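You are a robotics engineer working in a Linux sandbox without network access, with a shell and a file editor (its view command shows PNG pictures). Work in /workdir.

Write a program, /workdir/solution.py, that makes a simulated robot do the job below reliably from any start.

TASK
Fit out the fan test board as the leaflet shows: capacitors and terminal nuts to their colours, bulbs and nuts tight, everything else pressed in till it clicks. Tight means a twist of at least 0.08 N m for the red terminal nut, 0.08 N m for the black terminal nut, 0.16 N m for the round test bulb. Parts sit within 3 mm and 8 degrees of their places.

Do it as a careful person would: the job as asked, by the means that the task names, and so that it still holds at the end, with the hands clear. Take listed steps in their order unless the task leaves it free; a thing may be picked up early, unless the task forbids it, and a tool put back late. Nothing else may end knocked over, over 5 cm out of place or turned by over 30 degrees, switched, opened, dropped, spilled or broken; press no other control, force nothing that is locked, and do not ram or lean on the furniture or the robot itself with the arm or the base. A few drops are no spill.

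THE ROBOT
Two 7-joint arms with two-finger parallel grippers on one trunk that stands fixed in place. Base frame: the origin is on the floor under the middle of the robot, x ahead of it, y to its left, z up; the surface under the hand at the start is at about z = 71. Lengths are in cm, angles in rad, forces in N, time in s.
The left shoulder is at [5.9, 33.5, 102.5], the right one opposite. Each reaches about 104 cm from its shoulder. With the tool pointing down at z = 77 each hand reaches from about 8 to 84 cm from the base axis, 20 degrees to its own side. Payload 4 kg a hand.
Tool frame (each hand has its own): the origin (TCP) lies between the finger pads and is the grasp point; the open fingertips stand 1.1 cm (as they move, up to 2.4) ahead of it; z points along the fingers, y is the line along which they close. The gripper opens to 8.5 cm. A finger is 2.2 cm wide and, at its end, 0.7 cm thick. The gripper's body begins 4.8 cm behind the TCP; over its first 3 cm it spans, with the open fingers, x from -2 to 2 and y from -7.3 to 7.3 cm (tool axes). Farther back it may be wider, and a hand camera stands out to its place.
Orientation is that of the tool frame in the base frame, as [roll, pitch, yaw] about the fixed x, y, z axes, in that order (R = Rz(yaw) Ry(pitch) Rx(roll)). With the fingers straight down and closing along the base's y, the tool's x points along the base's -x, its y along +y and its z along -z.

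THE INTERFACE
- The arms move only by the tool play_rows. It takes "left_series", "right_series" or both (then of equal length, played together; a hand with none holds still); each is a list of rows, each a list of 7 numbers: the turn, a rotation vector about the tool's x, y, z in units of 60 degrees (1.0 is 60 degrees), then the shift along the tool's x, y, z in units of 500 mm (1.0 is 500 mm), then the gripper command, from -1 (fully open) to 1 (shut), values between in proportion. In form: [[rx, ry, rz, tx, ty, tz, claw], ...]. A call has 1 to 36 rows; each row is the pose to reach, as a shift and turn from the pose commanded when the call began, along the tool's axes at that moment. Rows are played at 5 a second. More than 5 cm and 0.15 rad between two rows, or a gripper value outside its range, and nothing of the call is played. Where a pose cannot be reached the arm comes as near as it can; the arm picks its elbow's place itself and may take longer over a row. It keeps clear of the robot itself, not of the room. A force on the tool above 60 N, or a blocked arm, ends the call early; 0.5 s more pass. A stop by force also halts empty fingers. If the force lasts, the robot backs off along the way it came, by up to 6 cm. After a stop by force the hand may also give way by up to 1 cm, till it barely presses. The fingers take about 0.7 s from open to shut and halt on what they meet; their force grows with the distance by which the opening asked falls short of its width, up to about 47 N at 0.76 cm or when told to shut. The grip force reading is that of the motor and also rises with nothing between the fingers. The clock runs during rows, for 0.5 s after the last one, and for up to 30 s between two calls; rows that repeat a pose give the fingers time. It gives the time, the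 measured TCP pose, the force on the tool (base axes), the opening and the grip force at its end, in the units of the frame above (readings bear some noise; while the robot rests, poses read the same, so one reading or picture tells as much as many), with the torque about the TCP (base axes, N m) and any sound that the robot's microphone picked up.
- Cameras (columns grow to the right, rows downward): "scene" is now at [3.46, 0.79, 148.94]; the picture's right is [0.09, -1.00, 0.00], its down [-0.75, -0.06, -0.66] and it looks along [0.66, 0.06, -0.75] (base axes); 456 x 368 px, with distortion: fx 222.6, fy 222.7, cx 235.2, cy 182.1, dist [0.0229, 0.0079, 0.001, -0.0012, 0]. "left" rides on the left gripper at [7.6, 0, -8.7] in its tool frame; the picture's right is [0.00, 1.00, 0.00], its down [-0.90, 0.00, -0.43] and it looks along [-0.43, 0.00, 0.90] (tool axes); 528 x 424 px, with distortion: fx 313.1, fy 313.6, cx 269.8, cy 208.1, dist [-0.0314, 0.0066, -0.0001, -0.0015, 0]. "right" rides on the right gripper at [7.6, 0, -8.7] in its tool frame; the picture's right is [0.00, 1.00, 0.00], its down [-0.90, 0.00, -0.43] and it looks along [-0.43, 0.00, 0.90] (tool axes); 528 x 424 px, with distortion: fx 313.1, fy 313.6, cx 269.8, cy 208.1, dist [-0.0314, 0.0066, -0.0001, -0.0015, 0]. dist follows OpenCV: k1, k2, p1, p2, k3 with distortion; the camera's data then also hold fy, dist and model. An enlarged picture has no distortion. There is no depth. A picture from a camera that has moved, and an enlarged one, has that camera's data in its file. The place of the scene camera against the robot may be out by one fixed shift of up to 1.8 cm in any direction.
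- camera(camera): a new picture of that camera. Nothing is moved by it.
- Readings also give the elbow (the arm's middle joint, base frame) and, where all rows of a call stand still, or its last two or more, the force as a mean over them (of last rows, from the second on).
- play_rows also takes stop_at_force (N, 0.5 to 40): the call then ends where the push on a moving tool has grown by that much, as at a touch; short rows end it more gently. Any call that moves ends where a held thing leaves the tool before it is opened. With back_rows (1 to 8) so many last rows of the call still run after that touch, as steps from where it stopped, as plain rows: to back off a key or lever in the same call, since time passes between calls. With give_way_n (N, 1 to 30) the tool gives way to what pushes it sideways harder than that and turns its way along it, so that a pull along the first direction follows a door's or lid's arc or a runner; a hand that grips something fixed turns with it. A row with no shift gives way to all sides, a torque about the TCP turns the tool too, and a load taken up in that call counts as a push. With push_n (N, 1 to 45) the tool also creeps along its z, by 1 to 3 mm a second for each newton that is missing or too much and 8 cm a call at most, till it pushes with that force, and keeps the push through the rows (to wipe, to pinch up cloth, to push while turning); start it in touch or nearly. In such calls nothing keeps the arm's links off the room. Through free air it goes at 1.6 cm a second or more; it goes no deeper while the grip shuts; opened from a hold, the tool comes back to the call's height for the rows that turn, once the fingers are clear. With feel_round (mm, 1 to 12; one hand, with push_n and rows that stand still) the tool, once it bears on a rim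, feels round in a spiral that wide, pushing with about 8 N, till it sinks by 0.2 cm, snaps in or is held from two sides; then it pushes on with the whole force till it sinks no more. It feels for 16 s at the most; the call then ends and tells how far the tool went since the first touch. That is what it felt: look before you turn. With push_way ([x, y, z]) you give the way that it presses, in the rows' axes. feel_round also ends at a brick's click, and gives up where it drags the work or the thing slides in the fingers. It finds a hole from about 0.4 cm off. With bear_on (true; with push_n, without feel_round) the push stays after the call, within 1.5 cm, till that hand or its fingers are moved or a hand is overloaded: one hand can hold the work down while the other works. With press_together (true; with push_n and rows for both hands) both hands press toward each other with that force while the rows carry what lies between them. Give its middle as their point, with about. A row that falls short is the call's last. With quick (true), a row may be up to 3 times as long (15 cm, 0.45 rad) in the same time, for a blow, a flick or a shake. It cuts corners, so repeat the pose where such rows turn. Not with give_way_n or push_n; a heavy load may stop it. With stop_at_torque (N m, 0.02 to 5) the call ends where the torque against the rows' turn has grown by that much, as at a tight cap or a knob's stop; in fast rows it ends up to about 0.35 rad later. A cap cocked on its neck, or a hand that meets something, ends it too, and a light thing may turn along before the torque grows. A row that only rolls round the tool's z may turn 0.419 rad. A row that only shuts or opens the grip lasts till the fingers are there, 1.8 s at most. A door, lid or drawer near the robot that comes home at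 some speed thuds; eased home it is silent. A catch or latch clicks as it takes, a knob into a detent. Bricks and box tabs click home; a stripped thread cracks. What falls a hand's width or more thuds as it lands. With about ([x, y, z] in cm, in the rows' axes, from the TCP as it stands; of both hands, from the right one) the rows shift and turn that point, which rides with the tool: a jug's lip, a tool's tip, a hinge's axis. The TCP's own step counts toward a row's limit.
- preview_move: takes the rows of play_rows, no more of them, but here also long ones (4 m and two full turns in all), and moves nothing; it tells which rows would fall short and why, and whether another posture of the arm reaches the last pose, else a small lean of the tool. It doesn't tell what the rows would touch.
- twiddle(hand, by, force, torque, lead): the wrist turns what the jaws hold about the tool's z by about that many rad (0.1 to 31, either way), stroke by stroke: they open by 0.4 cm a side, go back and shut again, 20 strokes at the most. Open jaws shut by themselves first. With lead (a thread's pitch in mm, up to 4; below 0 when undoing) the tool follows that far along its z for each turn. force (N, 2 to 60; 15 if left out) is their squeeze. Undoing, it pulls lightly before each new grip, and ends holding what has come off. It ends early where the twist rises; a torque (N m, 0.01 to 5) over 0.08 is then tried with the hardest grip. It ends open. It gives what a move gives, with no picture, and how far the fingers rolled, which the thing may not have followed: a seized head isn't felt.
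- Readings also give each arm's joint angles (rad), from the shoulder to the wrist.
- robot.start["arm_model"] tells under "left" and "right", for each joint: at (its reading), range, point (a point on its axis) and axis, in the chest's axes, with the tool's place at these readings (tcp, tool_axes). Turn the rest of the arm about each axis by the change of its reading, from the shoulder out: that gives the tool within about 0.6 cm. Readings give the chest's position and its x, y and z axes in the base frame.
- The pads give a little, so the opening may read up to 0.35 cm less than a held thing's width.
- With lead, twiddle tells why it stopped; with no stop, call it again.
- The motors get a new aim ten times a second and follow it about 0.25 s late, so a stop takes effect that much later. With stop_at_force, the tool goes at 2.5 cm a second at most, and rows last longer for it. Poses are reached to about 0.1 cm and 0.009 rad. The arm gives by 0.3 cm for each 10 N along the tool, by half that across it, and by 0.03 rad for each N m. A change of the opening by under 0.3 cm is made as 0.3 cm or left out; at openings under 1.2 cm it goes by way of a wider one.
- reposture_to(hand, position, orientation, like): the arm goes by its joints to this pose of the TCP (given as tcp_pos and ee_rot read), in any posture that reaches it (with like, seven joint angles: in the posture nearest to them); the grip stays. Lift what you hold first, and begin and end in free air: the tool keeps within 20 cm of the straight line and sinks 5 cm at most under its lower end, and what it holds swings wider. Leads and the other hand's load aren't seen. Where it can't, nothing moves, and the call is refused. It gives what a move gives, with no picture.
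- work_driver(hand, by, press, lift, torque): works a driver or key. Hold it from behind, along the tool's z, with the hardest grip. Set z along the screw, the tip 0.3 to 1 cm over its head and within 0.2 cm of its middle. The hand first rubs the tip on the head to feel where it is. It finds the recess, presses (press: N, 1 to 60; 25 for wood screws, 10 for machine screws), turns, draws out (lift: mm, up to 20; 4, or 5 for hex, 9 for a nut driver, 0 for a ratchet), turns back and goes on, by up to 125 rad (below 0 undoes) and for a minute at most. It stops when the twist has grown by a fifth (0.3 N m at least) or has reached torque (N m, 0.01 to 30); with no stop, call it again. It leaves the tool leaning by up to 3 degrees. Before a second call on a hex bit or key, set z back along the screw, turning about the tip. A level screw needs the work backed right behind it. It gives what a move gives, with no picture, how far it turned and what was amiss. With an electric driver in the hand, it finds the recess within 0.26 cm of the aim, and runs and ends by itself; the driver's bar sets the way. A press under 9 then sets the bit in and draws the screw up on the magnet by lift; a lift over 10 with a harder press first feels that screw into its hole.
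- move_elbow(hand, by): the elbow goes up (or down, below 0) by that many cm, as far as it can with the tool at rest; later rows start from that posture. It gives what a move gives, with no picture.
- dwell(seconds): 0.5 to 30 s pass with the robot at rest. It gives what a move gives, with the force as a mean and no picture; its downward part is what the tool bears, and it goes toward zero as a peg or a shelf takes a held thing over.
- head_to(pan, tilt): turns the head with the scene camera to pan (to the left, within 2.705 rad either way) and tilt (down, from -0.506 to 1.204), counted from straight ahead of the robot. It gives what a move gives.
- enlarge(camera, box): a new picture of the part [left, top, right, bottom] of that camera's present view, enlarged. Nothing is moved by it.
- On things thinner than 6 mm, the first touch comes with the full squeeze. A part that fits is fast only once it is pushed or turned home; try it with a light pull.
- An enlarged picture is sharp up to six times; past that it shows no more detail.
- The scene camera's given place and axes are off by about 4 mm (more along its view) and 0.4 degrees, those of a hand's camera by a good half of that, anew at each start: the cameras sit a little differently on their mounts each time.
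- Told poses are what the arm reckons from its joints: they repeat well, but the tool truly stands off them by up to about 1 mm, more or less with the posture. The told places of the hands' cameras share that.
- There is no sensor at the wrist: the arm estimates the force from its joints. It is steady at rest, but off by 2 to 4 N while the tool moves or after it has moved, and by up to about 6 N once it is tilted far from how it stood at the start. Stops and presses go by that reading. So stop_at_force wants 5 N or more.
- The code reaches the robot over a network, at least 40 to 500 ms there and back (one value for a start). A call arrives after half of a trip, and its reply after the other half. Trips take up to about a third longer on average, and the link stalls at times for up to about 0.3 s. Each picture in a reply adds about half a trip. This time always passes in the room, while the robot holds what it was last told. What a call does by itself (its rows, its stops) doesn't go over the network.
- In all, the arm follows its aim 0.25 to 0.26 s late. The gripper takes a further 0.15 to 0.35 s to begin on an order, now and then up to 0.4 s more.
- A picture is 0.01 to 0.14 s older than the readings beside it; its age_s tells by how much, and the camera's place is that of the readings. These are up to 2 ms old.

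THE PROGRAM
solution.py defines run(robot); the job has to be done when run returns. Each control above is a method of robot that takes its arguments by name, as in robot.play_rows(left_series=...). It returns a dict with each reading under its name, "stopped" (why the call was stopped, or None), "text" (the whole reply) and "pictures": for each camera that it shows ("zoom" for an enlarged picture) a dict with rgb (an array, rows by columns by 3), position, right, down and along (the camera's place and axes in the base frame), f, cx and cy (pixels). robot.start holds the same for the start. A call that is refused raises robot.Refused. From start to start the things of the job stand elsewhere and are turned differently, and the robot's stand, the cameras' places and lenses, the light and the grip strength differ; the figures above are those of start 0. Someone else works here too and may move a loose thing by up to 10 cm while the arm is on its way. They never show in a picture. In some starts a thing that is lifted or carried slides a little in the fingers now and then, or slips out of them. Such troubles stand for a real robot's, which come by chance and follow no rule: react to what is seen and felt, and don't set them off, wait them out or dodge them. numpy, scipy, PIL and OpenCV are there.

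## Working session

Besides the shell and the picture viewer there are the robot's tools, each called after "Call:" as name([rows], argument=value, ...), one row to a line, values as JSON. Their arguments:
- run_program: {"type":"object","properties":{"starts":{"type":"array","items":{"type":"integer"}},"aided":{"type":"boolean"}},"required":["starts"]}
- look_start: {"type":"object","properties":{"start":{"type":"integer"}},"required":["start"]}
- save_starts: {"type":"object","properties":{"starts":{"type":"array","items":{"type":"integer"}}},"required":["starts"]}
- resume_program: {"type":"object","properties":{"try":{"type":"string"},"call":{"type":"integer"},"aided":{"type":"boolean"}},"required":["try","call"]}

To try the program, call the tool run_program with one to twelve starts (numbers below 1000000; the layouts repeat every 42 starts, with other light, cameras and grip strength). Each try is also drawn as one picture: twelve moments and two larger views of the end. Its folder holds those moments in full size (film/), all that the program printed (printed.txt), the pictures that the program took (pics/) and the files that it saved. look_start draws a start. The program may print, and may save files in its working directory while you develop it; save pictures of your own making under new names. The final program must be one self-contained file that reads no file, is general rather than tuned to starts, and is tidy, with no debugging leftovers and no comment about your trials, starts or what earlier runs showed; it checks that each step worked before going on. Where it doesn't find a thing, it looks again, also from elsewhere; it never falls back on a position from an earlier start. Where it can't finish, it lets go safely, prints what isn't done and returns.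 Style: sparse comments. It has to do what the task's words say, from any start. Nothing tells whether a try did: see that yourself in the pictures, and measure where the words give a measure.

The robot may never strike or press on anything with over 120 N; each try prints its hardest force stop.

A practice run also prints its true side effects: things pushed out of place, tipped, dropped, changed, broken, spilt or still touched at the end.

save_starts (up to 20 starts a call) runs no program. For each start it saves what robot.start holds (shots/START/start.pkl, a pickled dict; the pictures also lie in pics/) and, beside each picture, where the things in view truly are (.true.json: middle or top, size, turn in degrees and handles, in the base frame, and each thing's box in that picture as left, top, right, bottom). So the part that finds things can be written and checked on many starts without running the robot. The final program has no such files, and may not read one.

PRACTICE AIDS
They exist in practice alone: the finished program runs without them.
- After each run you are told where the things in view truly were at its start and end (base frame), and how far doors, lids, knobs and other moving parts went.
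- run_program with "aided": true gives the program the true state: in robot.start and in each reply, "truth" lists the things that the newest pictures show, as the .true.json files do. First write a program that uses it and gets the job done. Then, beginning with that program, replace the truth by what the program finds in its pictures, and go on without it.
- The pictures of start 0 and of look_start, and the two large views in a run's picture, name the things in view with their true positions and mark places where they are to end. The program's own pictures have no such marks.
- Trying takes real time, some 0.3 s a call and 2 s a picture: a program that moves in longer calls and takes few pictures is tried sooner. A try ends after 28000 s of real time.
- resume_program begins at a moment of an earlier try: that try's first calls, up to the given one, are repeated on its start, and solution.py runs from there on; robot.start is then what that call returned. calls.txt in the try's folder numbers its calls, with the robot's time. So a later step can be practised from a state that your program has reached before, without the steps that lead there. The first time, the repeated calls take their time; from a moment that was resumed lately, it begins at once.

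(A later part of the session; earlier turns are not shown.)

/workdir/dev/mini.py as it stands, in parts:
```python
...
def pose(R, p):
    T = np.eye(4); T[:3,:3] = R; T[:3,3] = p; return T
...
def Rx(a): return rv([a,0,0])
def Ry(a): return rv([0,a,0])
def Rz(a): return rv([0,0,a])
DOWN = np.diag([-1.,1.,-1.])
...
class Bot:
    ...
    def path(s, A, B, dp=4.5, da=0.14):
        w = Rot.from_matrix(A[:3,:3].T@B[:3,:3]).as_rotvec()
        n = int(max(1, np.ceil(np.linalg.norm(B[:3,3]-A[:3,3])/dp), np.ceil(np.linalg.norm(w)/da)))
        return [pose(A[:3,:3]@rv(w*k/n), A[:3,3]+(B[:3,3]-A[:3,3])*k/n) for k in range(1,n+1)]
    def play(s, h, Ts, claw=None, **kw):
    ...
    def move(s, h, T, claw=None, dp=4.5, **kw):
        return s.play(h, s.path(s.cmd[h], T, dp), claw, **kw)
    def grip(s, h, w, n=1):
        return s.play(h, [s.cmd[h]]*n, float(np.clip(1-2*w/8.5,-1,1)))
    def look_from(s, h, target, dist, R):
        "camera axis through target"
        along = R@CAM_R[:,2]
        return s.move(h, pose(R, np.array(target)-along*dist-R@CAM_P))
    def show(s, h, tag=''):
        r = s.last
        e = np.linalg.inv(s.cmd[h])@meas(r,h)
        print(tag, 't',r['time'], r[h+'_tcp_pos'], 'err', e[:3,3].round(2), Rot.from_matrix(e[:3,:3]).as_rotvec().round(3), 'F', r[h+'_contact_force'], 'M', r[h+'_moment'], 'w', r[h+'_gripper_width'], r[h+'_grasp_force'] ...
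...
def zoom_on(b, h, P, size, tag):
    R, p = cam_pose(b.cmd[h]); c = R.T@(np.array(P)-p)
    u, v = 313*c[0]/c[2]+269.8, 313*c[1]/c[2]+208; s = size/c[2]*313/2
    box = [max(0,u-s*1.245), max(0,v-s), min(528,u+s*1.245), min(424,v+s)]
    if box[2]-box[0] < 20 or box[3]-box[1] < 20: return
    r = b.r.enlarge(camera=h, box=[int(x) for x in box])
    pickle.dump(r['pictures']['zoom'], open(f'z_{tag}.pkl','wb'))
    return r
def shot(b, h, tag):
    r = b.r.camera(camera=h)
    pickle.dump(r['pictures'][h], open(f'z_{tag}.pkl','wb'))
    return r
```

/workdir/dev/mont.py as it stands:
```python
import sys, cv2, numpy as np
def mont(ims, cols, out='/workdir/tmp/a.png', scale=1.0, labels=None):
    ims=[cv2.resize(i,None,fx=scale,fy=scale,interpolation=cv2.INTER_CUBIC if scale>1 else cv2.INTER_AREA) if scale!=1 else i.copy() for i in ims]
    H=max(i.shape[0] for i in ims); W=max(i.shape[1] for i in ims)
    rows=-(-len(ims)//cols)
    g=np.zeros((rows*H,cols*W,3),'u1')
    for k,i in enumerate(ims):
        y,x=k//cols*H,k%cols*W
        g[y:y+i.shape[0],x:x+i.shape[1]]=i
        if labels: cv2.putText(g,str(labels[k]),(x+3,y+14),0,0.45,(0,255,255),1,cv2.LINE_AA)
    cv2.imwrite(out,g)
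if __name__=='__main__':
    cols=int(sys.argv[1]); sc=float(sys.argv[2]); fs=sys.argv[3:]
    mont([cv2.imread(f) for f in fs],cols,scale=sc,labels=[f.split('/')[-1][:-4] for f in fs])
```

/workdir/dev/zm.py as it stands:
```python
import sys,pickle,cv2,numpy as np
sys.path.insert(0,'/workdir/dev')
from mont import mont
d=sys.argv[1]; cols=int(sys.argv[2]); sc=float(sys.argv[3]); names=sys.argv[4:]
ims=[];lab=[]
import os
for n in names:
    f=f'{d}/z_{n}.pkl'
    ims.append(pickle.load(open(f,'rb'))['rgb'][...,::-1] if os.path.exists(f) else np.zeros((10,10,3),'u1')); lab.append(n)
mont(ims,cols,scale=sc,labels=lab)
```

View /workdir/tmp/a.png

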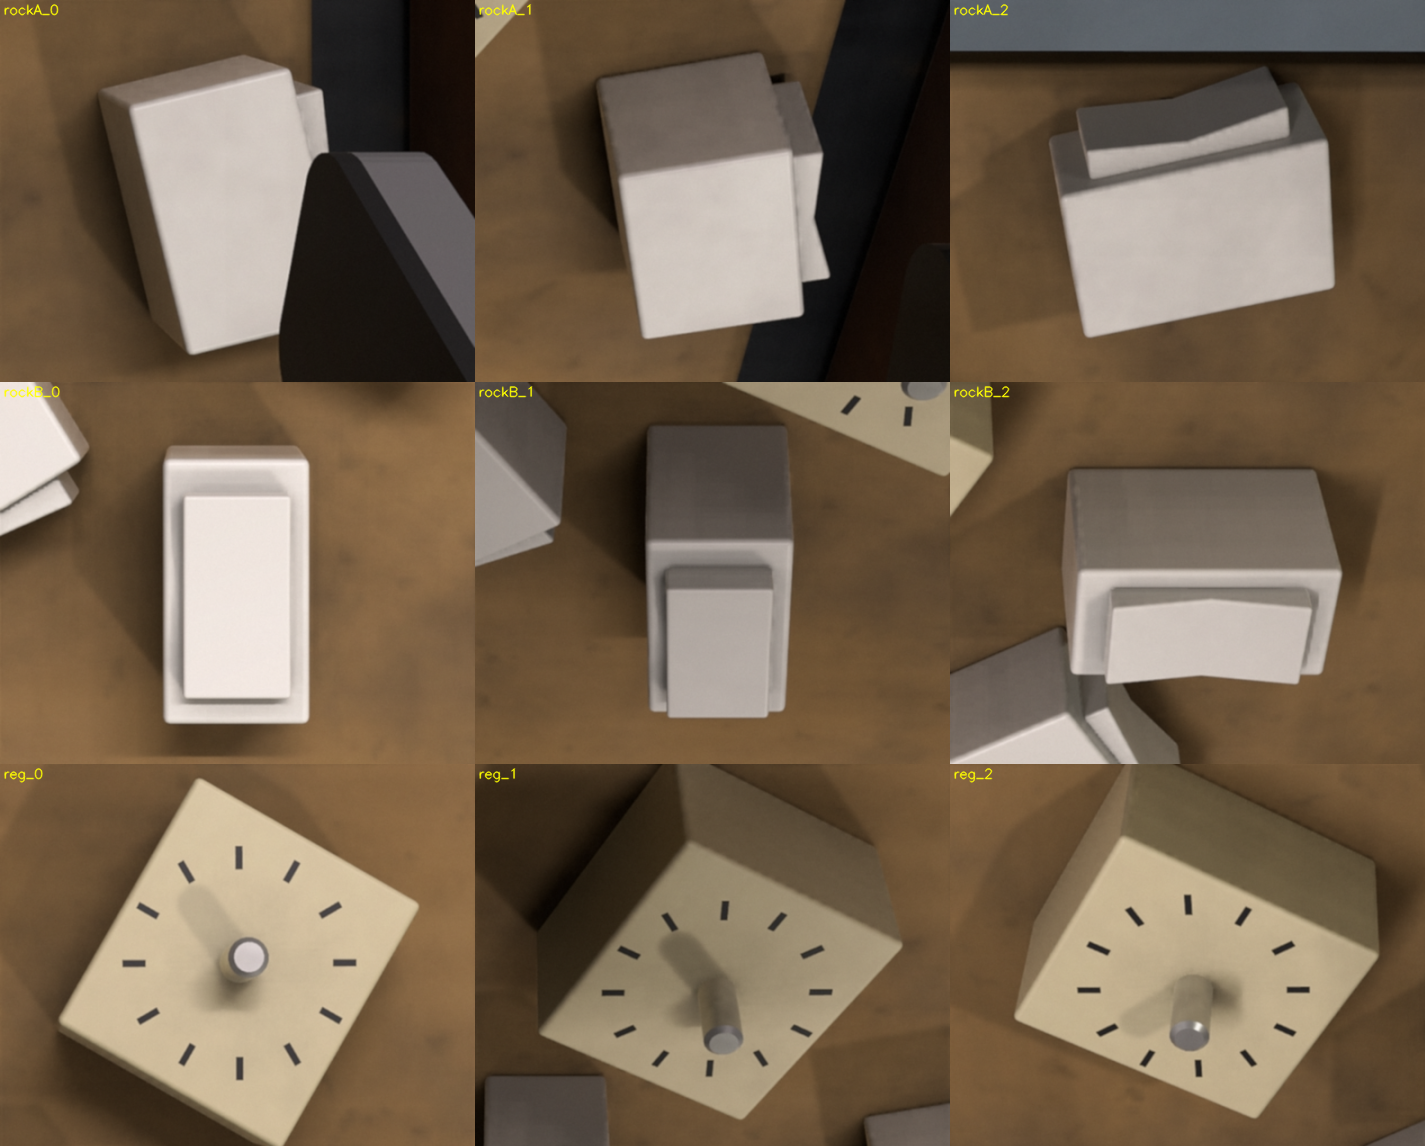

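```bash
cd /workdir && python3 dev/zm.py runs/005_start0 4 0.75 {knob,lens,lhold,capY}_0 {knob,lens,lhold,capY}_1 {knob,lens,lhold,capY}_2 rockD_{0,1,2} capB_2 && cp tmp/a.png tmp/b.png && python3 dev/zm.py runs/005_start0 5 0.62 {fuseA,fuseB,linkA,linkB,nutR}_0 {fuseA,fuseB,linkA,linkB,nutR}_1 {fuseA,fuseB,linkA,linkB,nutR}_2 {bulb,bulbB,fhold,khold,bhold}_0 {bulb,bulbB,fhold,khold,bhold}_1
```

```text
(no output)
```

View /workdir/tmp/b.png

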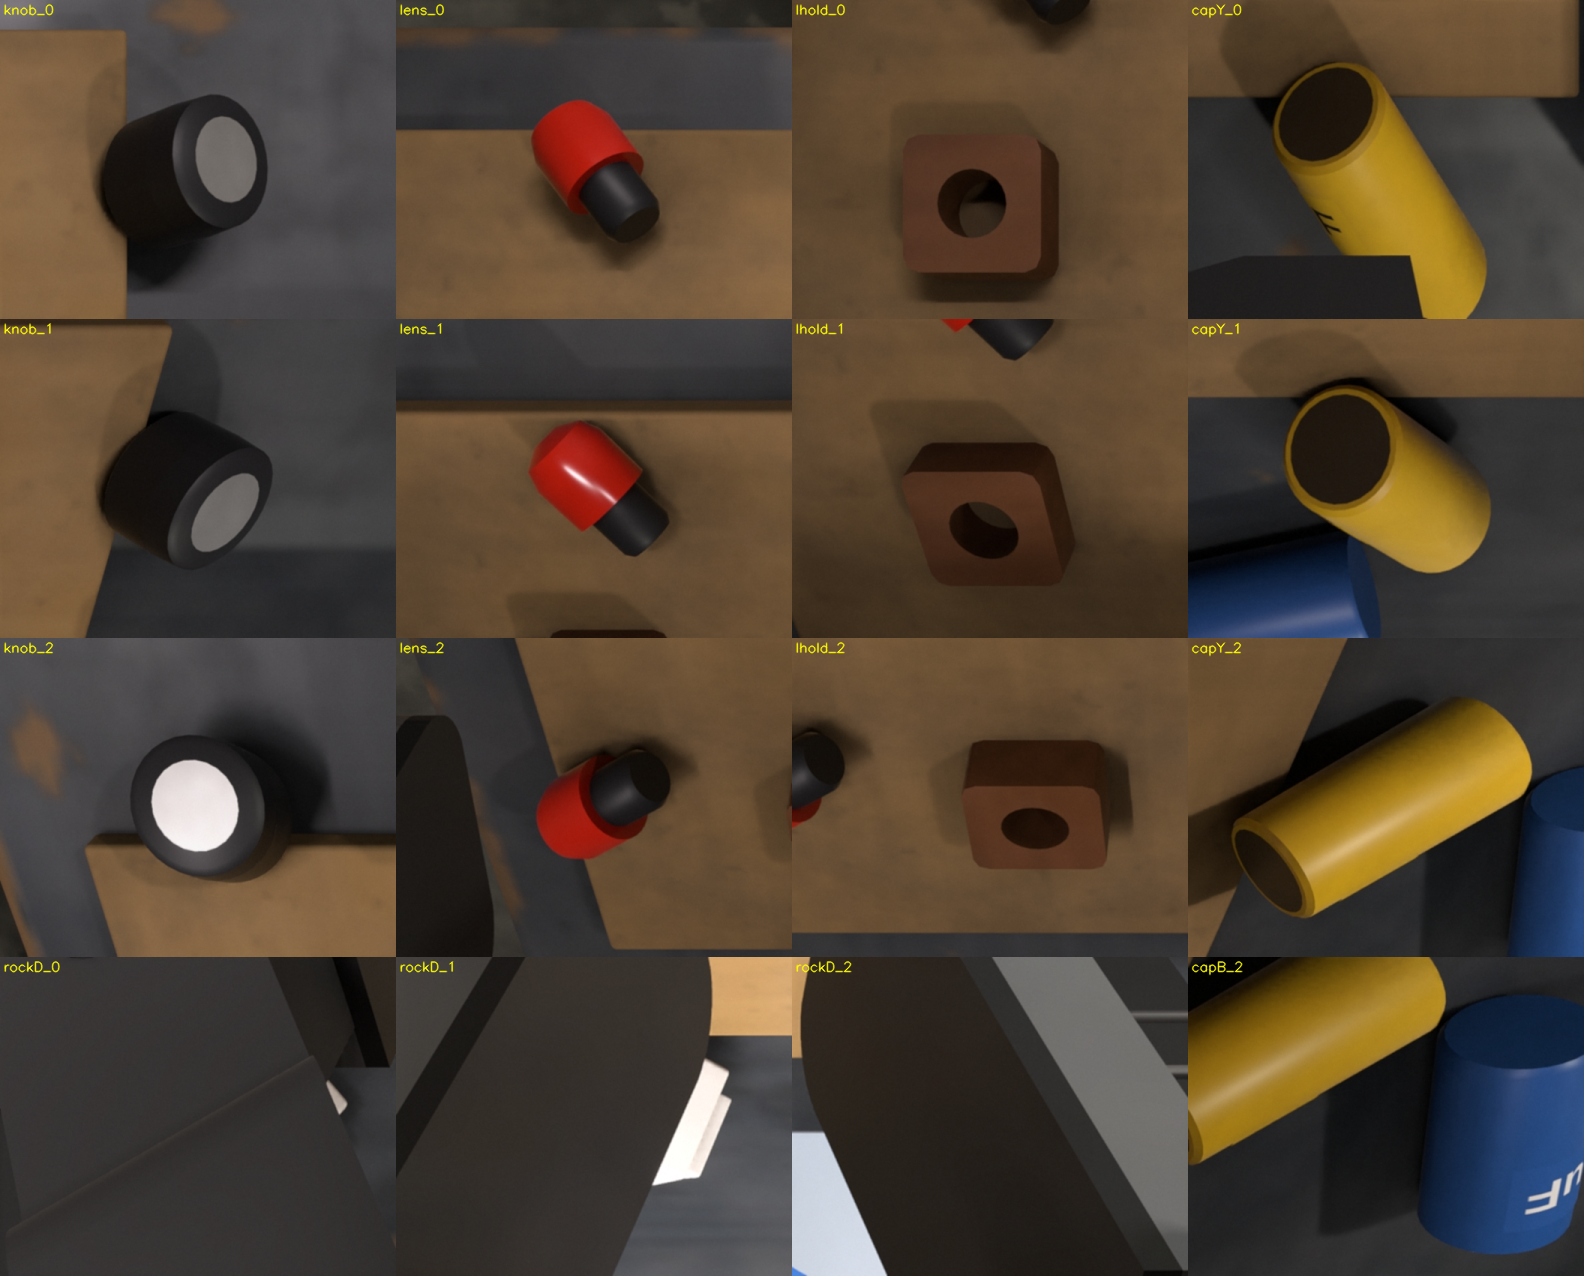

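View /workdir/tmp/a.png

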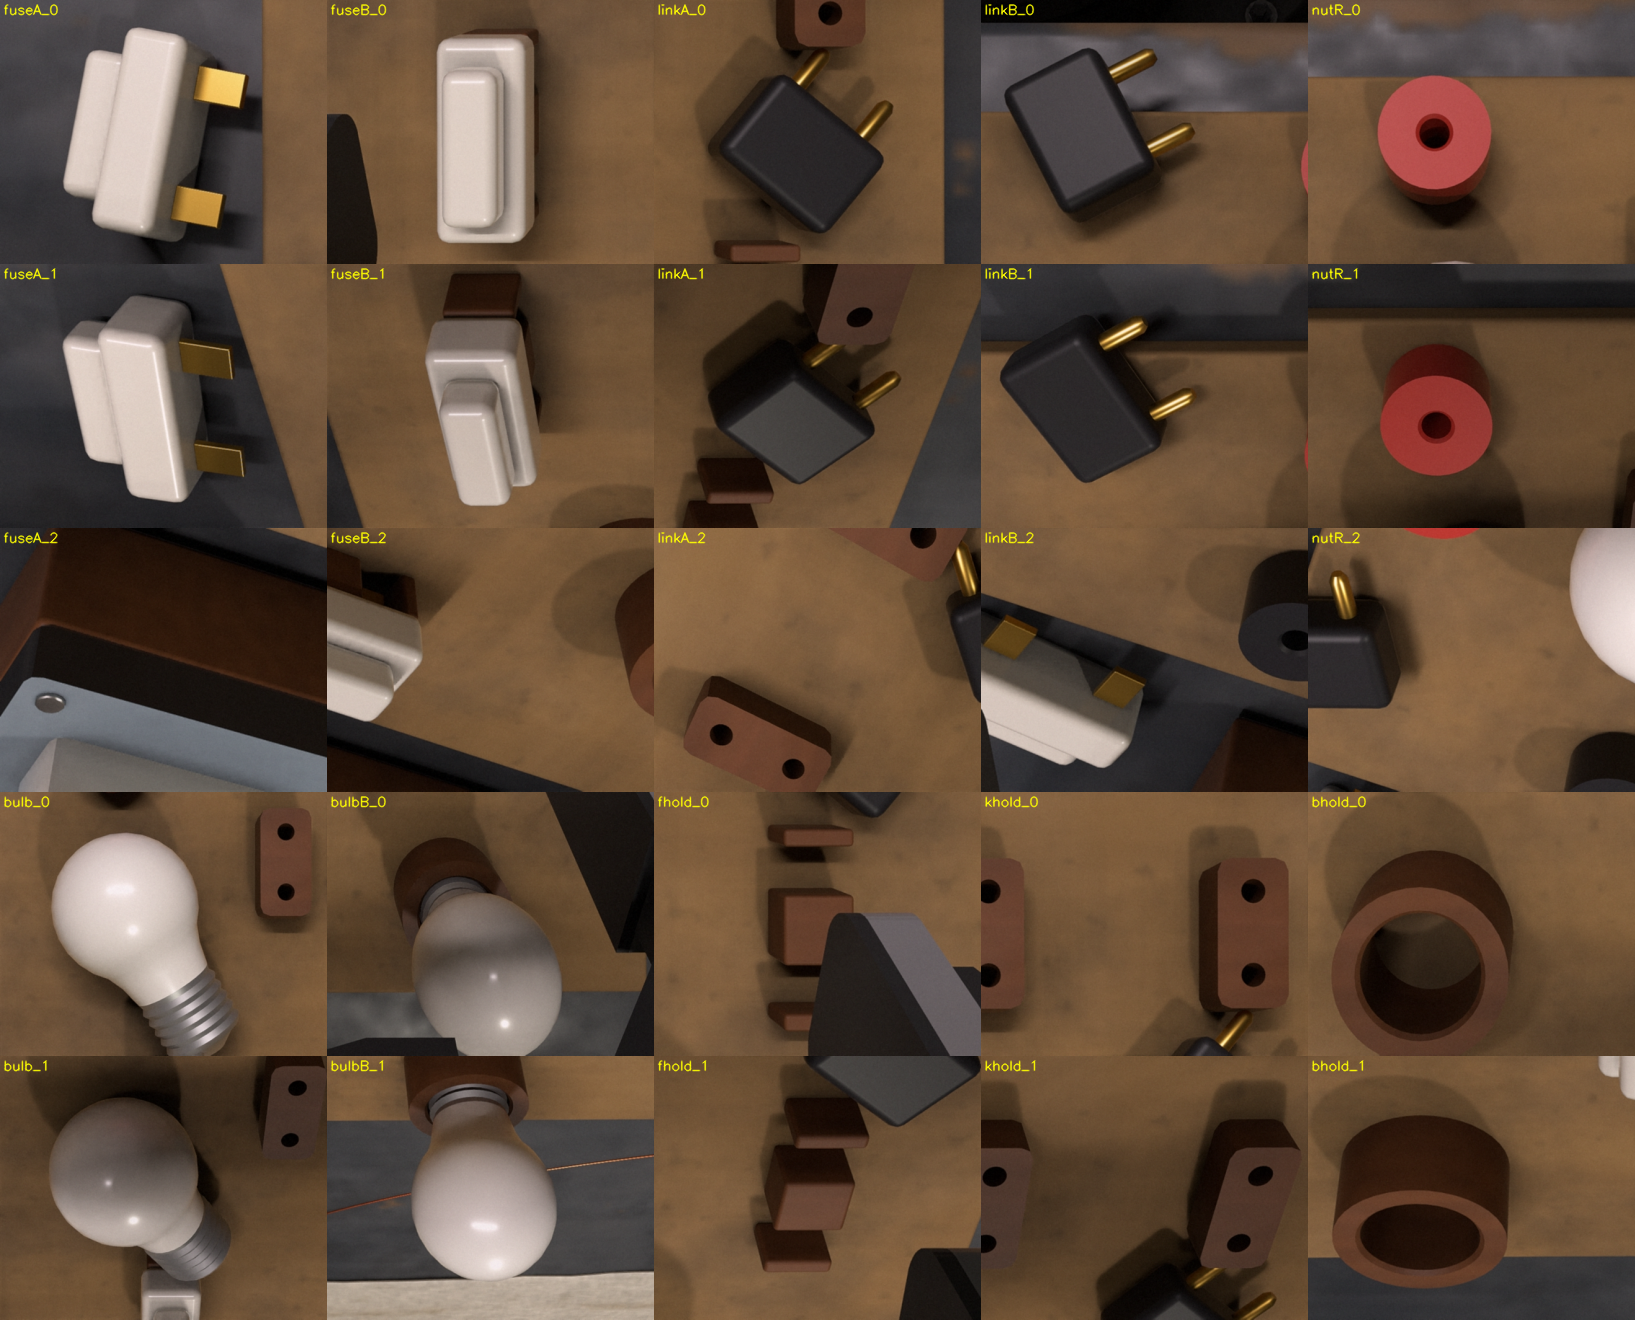

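```bash
cd /workdir && cat dev/mini.py > solution.py; cat >> solution.py <<'EOF'
def run(robot):
    b = Bot(robot)
    b.move('left', pose(DOWN,[45,35,105]))
    h='right'
    B=np.array([60.5,-1,75.3])
    k=0
    for R,c,dist in [(Ry(10*D)@DOWN,B+[3,-6,0],30), (Ry(-15*D)@DOWN,B+[4,0,0],30), (Rz(-90*D)@Ry(-10*D)@DOWN,B+[0,3,0],30), (Rz(-180*D)@Ry(25.5*D)@DOWN,B+[-4,0,0],30)]:
        if k==2: b.move(h, pose(Rz(-45*D)@DOWN,[52,-10,98]))
        if k==3: b.move(h, pose(Rz(-135*D)@DOWN,[52,-10,98]))
        b.look_from(h,c,dist,R); b.play(h,[b.cmd[h]]*2); b.show(h)
        shot(b,h,f'B{k}')
        for i,x in enumerate((-6,5)):
            for j,y in enumerate((-10.5,0,10.5)):
                zoom_on(b,h,B+[x,y,0],13,f'B{k}_{i}{j}')
        k+=1
    # fingers seen by the other hand
    b.move('right', pose(Rz(-90*D)@DOWN,[50,-20,100]))
    Tr = pose(Rz(0)@DOWN,[50,-10,92]); b.move('right',Tr); b.show('right')
    P=np.array([50,-10,96.])
    b.move('left', pose(Rz(45*D)@DOWN,[45,30,105]))
    b.look_from('left',P,32,Rz(0)@Rx(-50*D)@Rz(90*D)@DOWN@Rz(np.pi)); b.show('left')
    shot(b,'left','G0')
    robot.head_to(pan=-0.2, tilt=0.85)
    for w in (8.5,6,4,2,0):
        r=b.grip('right',w); b.show('right')
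        shot(b,'right',f'F{w}')
        shot(b,'left',f'G{w}')
        r=robot.enlarge(camera='scene', box=[195,130,285,215]); pickle.dump(r['pictures']['zoom'], open(f'z_S{w}.pkl','wb'))
EOF
```

```text
(no output)
```

Call:
run_program(starts=[0])

```text
start 0: the program ran to its end; ended at 51 s after 65 calls; force stops 0; side effects: none; picture: runs/006_start0/film.png
truly, at the start (base frame, cm): fan test board middle [60.5, -1.0, 74.7], turned -90.0 degrees; white rocker module middle [56.9, -20.5, 72.9], turned 101.0 degrees; white rocker module middle [56.2, -28.4, 73.3], turned -90.0 degrees; white rocker module middle [54.4, -33.0, 72.9], turned 37.0 degrees; white rocker module middle [69.1, -45.0, 72.6], turned -49.0 degrees; cream regulator module middle [50.0, -25.8, 73.7], turned -30.0 degrees; black regulator knob middle [43.7, -17.8, 72.3], turned -19.0 degrees; red neon lens middle [41.9, -38.0, 72.6], turned -53.0 degrees; white test capacitor middle [76.2, -34.0, 72.2], turned -2.0 degrees; yellow test capacitor middle [69.1, -23.0, 72.6], turned -26.0 degrees; blue test capacitor middle [74.8, -25.1, 72.2], turned -158.0 degrees; green test capacitor middle [78.7, -32.9, 72.2], turned 176.0 degrees; porcelain fuse carrier middle [44.9, 14.5, 72.0], turned -101.0 degrees; porcelain fuse carrier middle [54.7, 29.5, 73.7], turned -90.0 degrees; porcelain fuse carrier middle [54.7, 21.5, 73.7], turned -90.0 degrees; black shorting link middle [49.9, 38.7, 72.5], turned 153.0 degrees
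truly, at the end (base frame, cm): fan test board middle [60.5, -1.0, 74.7], turned -90.0 degrees; white rocker module middle [56.9, -20.5, 72.9], turned 101.0 degrees; white rocker module middle [56.2, -28.4, 73.3], turned -90.0 degrees; white rocker module middle [54.4, -33.0, 72.9], turned 37.0 degrees; white rocker module middle [69.1, -45.0, 72.6], turned -49.0 degrees; cream regulator module middle [50.0, -25.8, 73.7], turned -30.0 degrees; black regulator knob middle [43.7, -17.8, 72.3], turned -19.0 degrees; red neon lens middle [41.9, -38.0, 72.6], turned -53.0 degrees; white test capacitor middle [76.2, -34.0, 72.2], turned -2.0 degrees; yellow test capacitor middle [69.1, -23.0, 72.6], turned -26.0 degrees; blue test capacitor middle [74.8, -25.1, 72.2], turned -158.0 degrees; green test capacitor middle [78.7, -32.9, 72.2], turned 176.0 degrees; porcelain fuse carrier middle [44.9, 14.5, 72.0], turned -101.0 degrees; porcelain fuse carrier middle [54.7, 29.5, 73.7], turned -90.0 degrees; porcelain fuse carrier middle [54.7, 21.5, 73.7], turned -90.0 degrees; black shorting link middle [49.9, 38.7, 72.5], turned 153.0 degrees
 t 6.0 [61.4, -6.96, 94.26] err [0.05 0.04 0.07] [ 0.002  0.003 -0.002] F [-0.2, 0.6, -0.6] M [-0.02, -0.01, 0.15] w 8.51 0.1 stopped None [0.173, 1.121, -1.042, 0.616, 0.778, 1.801, 2.428]
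 t 9.7 [54.55, -1.03, 91.62] err [ 0.08 -0.03  0.04] [ 0.001  0.001 -0.003] F [-0.6, 1.5, 0.4] M [-0.14, -0.03, -0.01] w 8.51 0.1 stopped None [0.138, 0.85, -1.025, 1.443, 1.007, 1.187, 1.82]
 t 16.6 [59.51, 8.32, 92.94] err [-2.15 -0.99 -0.09] [-0.012  0.017 -0.079] F [0.4, 0.5, 0.7] M [0.1, 0.07, 0.26] w 8.51 0.0 stopped None [0.705, 1.276, -0.599, 0.04, 0.724, 1.927, 0.962]
 t 25.1 [53.34, -3.77, 94.39] err [ 0.05  2.77 -0.21] [ 0.049 -0.006 -0.066] F [-1.7, 2.1, 0.9] M [-0.17, -0.25, -0.05] w 8.51 0.1 stopped None [0.593, 0.456, -0.12, 1.726, 0.492, 0.642, -0.963]
 t 33.8 [50.63, -12.91, 92.08] err [-0.63 -2.91 -0.08] [-0.015  0.006 -0.082] F [-0.8, 0.6, 0.9] M [0.05, -0.05, 0.26] w 8.51 0.0 stopped None [-0.213, 0.867, -1.208, 1.524, 0.812, 1.318, 2.147]
 t 41.3 [49.6, 10.83, 104.32] err [ 0.84 -0.4  -1.12] [-0.069  0.03  -0.153] F [-0.7, 0.3, 5.1] M [0.58, 0.04, 0.13] w 8.51 0.0 stopped None [-0.15, 1.768, -2.883, 1.765, 1.567, 2.049, 3.061]
 t 43.5 [50.63, -12.91, 92.08] err [-0.63 -2.91 -0.08] [-0.015  0.006 -0.082] F [-0.7, 1.4, 0.6] M [-0.07, 0.02, 0.23] w 8.51 0.1 stopped None [-0.213, 0.867, -1.208, 1.524, 0.812, 1.318, 2.145]
 t 45.3 [50.63, -12.91, 92.08] err [-0.63 -2.91 -0.08] [-0.015  0.006 -0.082] F [-0.7, 1.5, 0.6] M [-0.08, 0.0, 0.23] w 6.05 0.1 stopped None [-0.213, 0.867, -1.208, 1.524, 0.812, 1.318, 2.145]
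 t 47.1 [50.63, -12.91, 92.08] err [-0.63 -2.91 -0.08] [-0.015  0.006 -0.082] F [-0.8, 1.5, 0.6] M [-0.08, 0.0, 0.23] w 4.03 0.1 stopped None [-0.213, 0.867, -1.208, 1.524, 0.812, 1.318, 2.145]
 t 48.9 [50.63, -12.91, 92.08] err [-0.63 -2.91 -0.08] [-0.015  0.006 -0.082] F [-0.7, 1.5, 0.6] M [-0.08, 0.01, 0.23] w 2.03 0.0 stopped None [-0.213, 0.867, -1.208, 1.524, 0.812, 1.318, 2.145]
 t 51.0 [50.63, -12.91, 92.08] err [-0.63 -2.91 -0.08] [-0.015  0.006 -0.082] F [-0.6, 1.5, 0.5] M [-0.08, 0.02, 0.22] w 0.0 33.8 stopped None [-0.213, 0.867, -1.208, 1.524, 0.812, 1.318, 2.145]
```

```bash
cd /workdir && cat > dev/ortho.py <<'EOF'
import pickle, numpy as np, cv2
def proj(p,P):
    P=P-p['position']
    c=np.stack([P@p['right'],P@p['down'],P@p['along']],-1)
    u=c[...,0]/c[...,2]; v=c[...,1]/c[...,2]
    if 'dist' in p:
        k1,k2,p1,p2,k3=p['dist']; r2=u*u+v*v; d=1+k1*r2+k2*r2*r2
        u,v=u*d+2*p1*u*v+p2*(r2+2*u*u), v*d+p1*(r2+2*v*v)+2*p2*u*v
    return (u*p['f']+p['cx']).astype('f4'),(v*p.get('fy',p['f'])+p['cy']).astype('f4')
def ortho(p, z, x0,x1,y0,y1,s):
    xs=np.arange(x1,x0,-1/s); ys=np.arange(y1,y0,-1/s)
    X,Y=np.meshgrid(xs,ys,indexing='ij')
    return cv2.remap(p['rgb'],*proj(p,np.stack([X,Y,np.full_like(X,z)],-1)),cv2.INTER_LINEAR)
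EOF
python3 dev/zm.py runs/006_start0 3 1.0 B{0,1,2,3} G0 G4 F{6,2,0}; cp tmp/a.png tmp/b.png;  python3 dev/zm.py runs/006_start0 3 1.0 B1_{0,1}{0,1,2} B2_1{0,1,2}
```

```text
(no output)
```

View /workdir/tmp/b.png

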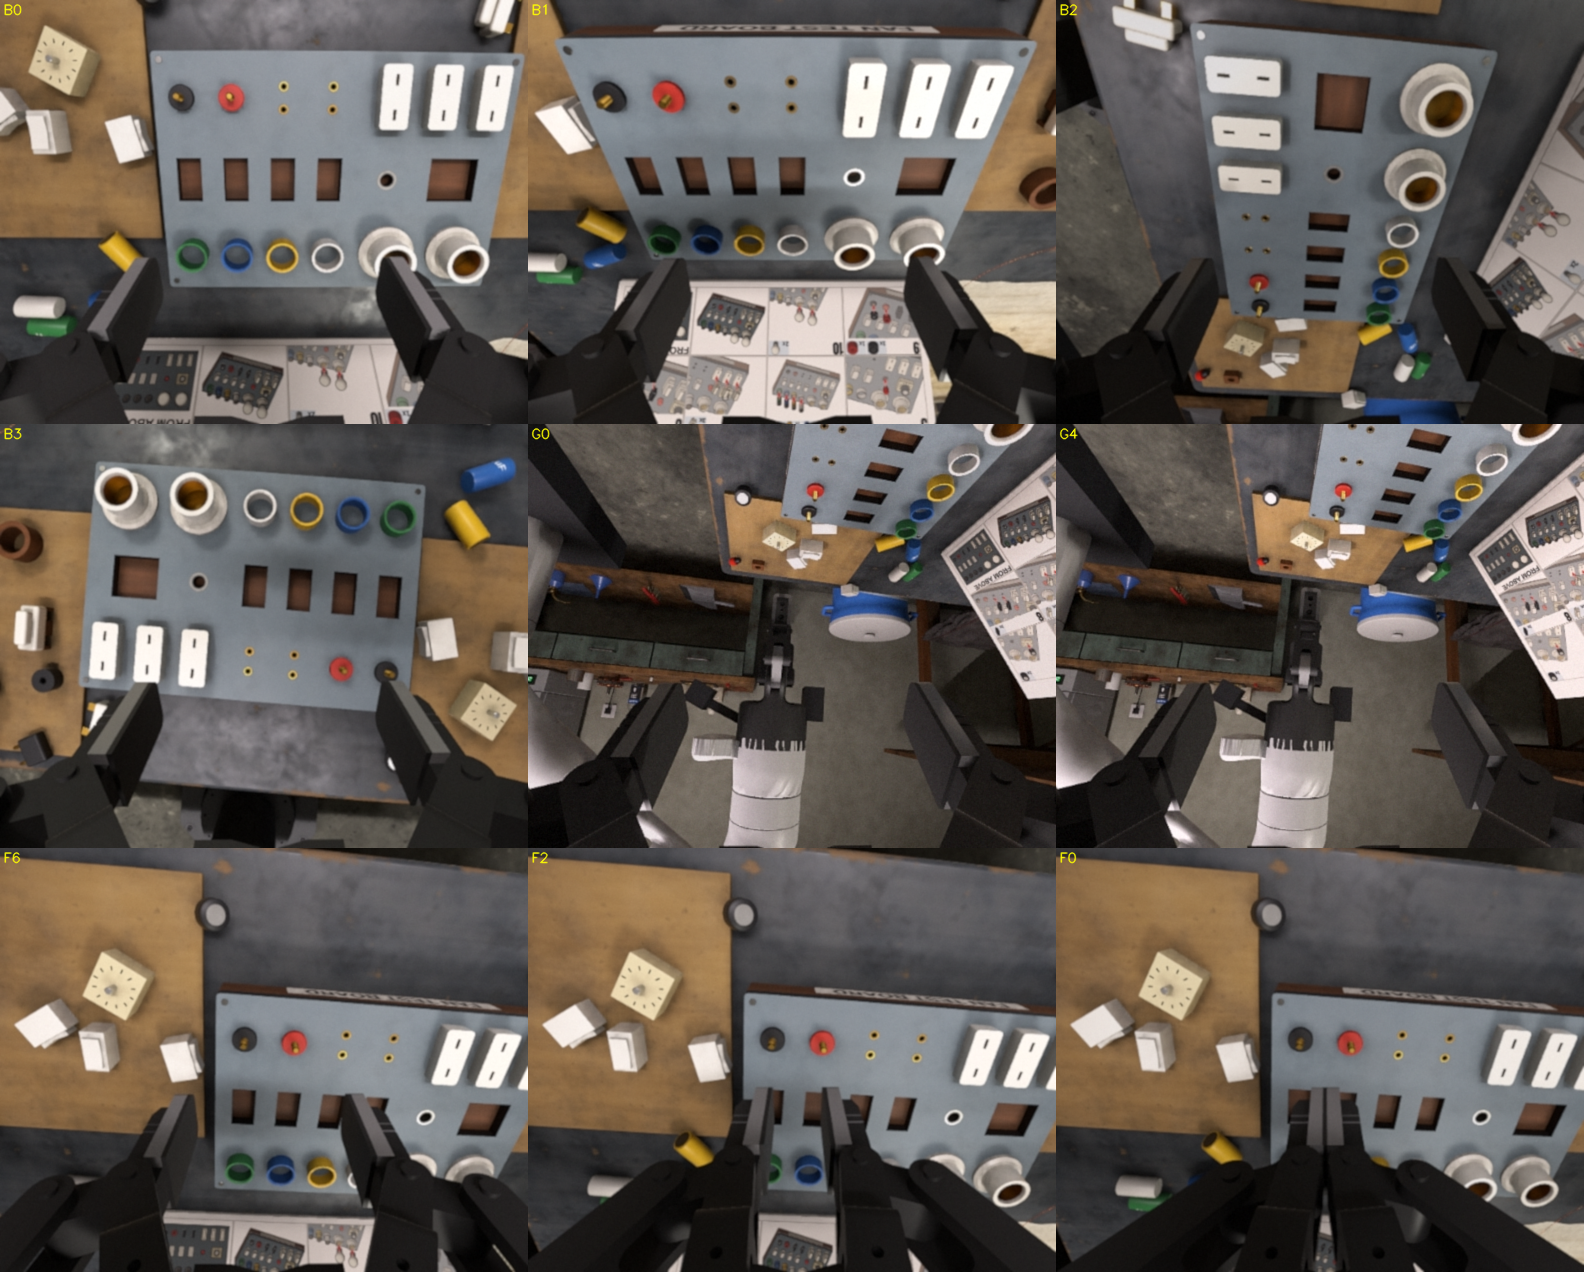

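View /workdir/tmp/a.png

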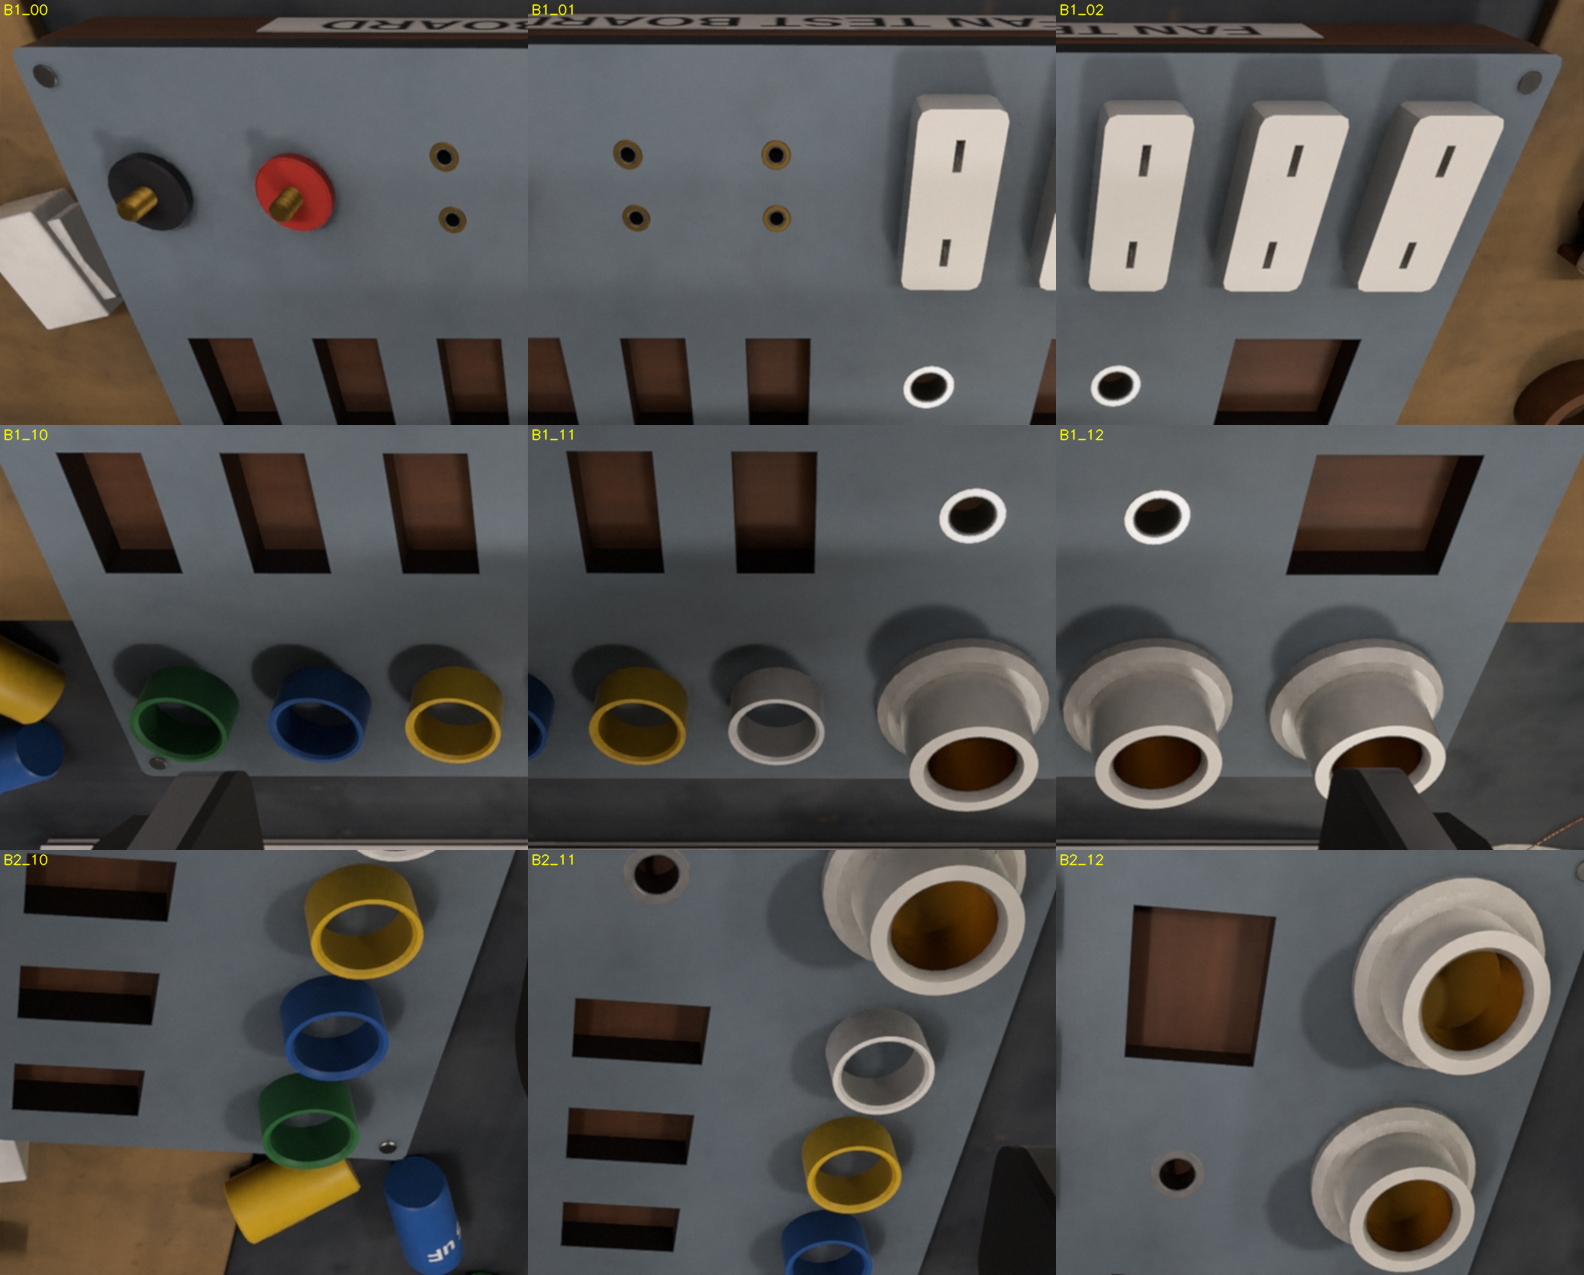

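```bash
cd /workdir && python3 - <<'EOF'
import sys; sys.path.insert(0,'dev')
from ortho import *
L=lambda n,d='runs/006_start0': pickle.load(open(f'{d}/z_{n}.pkl','rb'))
# plate height from photo-consistency
best=[]
for z in np.arange(74.2,76.2,0.1):
    a=[ortho(L(n),z,58,63,-15,6,20).astype('f4').mean(2) for n in ('B0','B1','B2','B3')]
    a=[(x-x.mean())/x.std() for x in a]
    print(round(z,1), round(float(np.var(a,0).mean()),3), end='; ')
z=75.2
s=40
im=ortho(L('B3'),z,48.5,72.5,-18,16,s).copy()
for x in range(-12,13):
    y=int((12-x)*s); cv2.line(im,(0,y),(im.shape[1],y),(255,255,0),1) if x%2==0 else None; cv2.putText(im,str(x),(0,y),0,0.4,(255,255,255),1)
for y in range(-17,18):
    x=int((17-y)*s); cv2.line(im,(x,0),(x,im.shape[0]),(255,255,0),1) if y%2==0 else None; cv2.putText(im,str(y),(x,12),0,0.4,(255,255,255),1)
cv2.imwrite('tmp/a.png',im[...,::-1])
EOF
```

```text
74.2 0.434; 74.3 0.414; 74.4 0.392; 74.5 0.369; 74.6 0.345; 74.7 0.319; 74.8 0.291; 74.9 0.262; 75.0 0.231; 75.1 0.198; 75.2 0.166; 75.3 0.137; 75.4 0.115; 75.5 0.102; 75.6 0.1; 75.7 0.107; 75.8 0.122; 75.9 0.143; 76.0 0.168; 76.1 0.196; 
```

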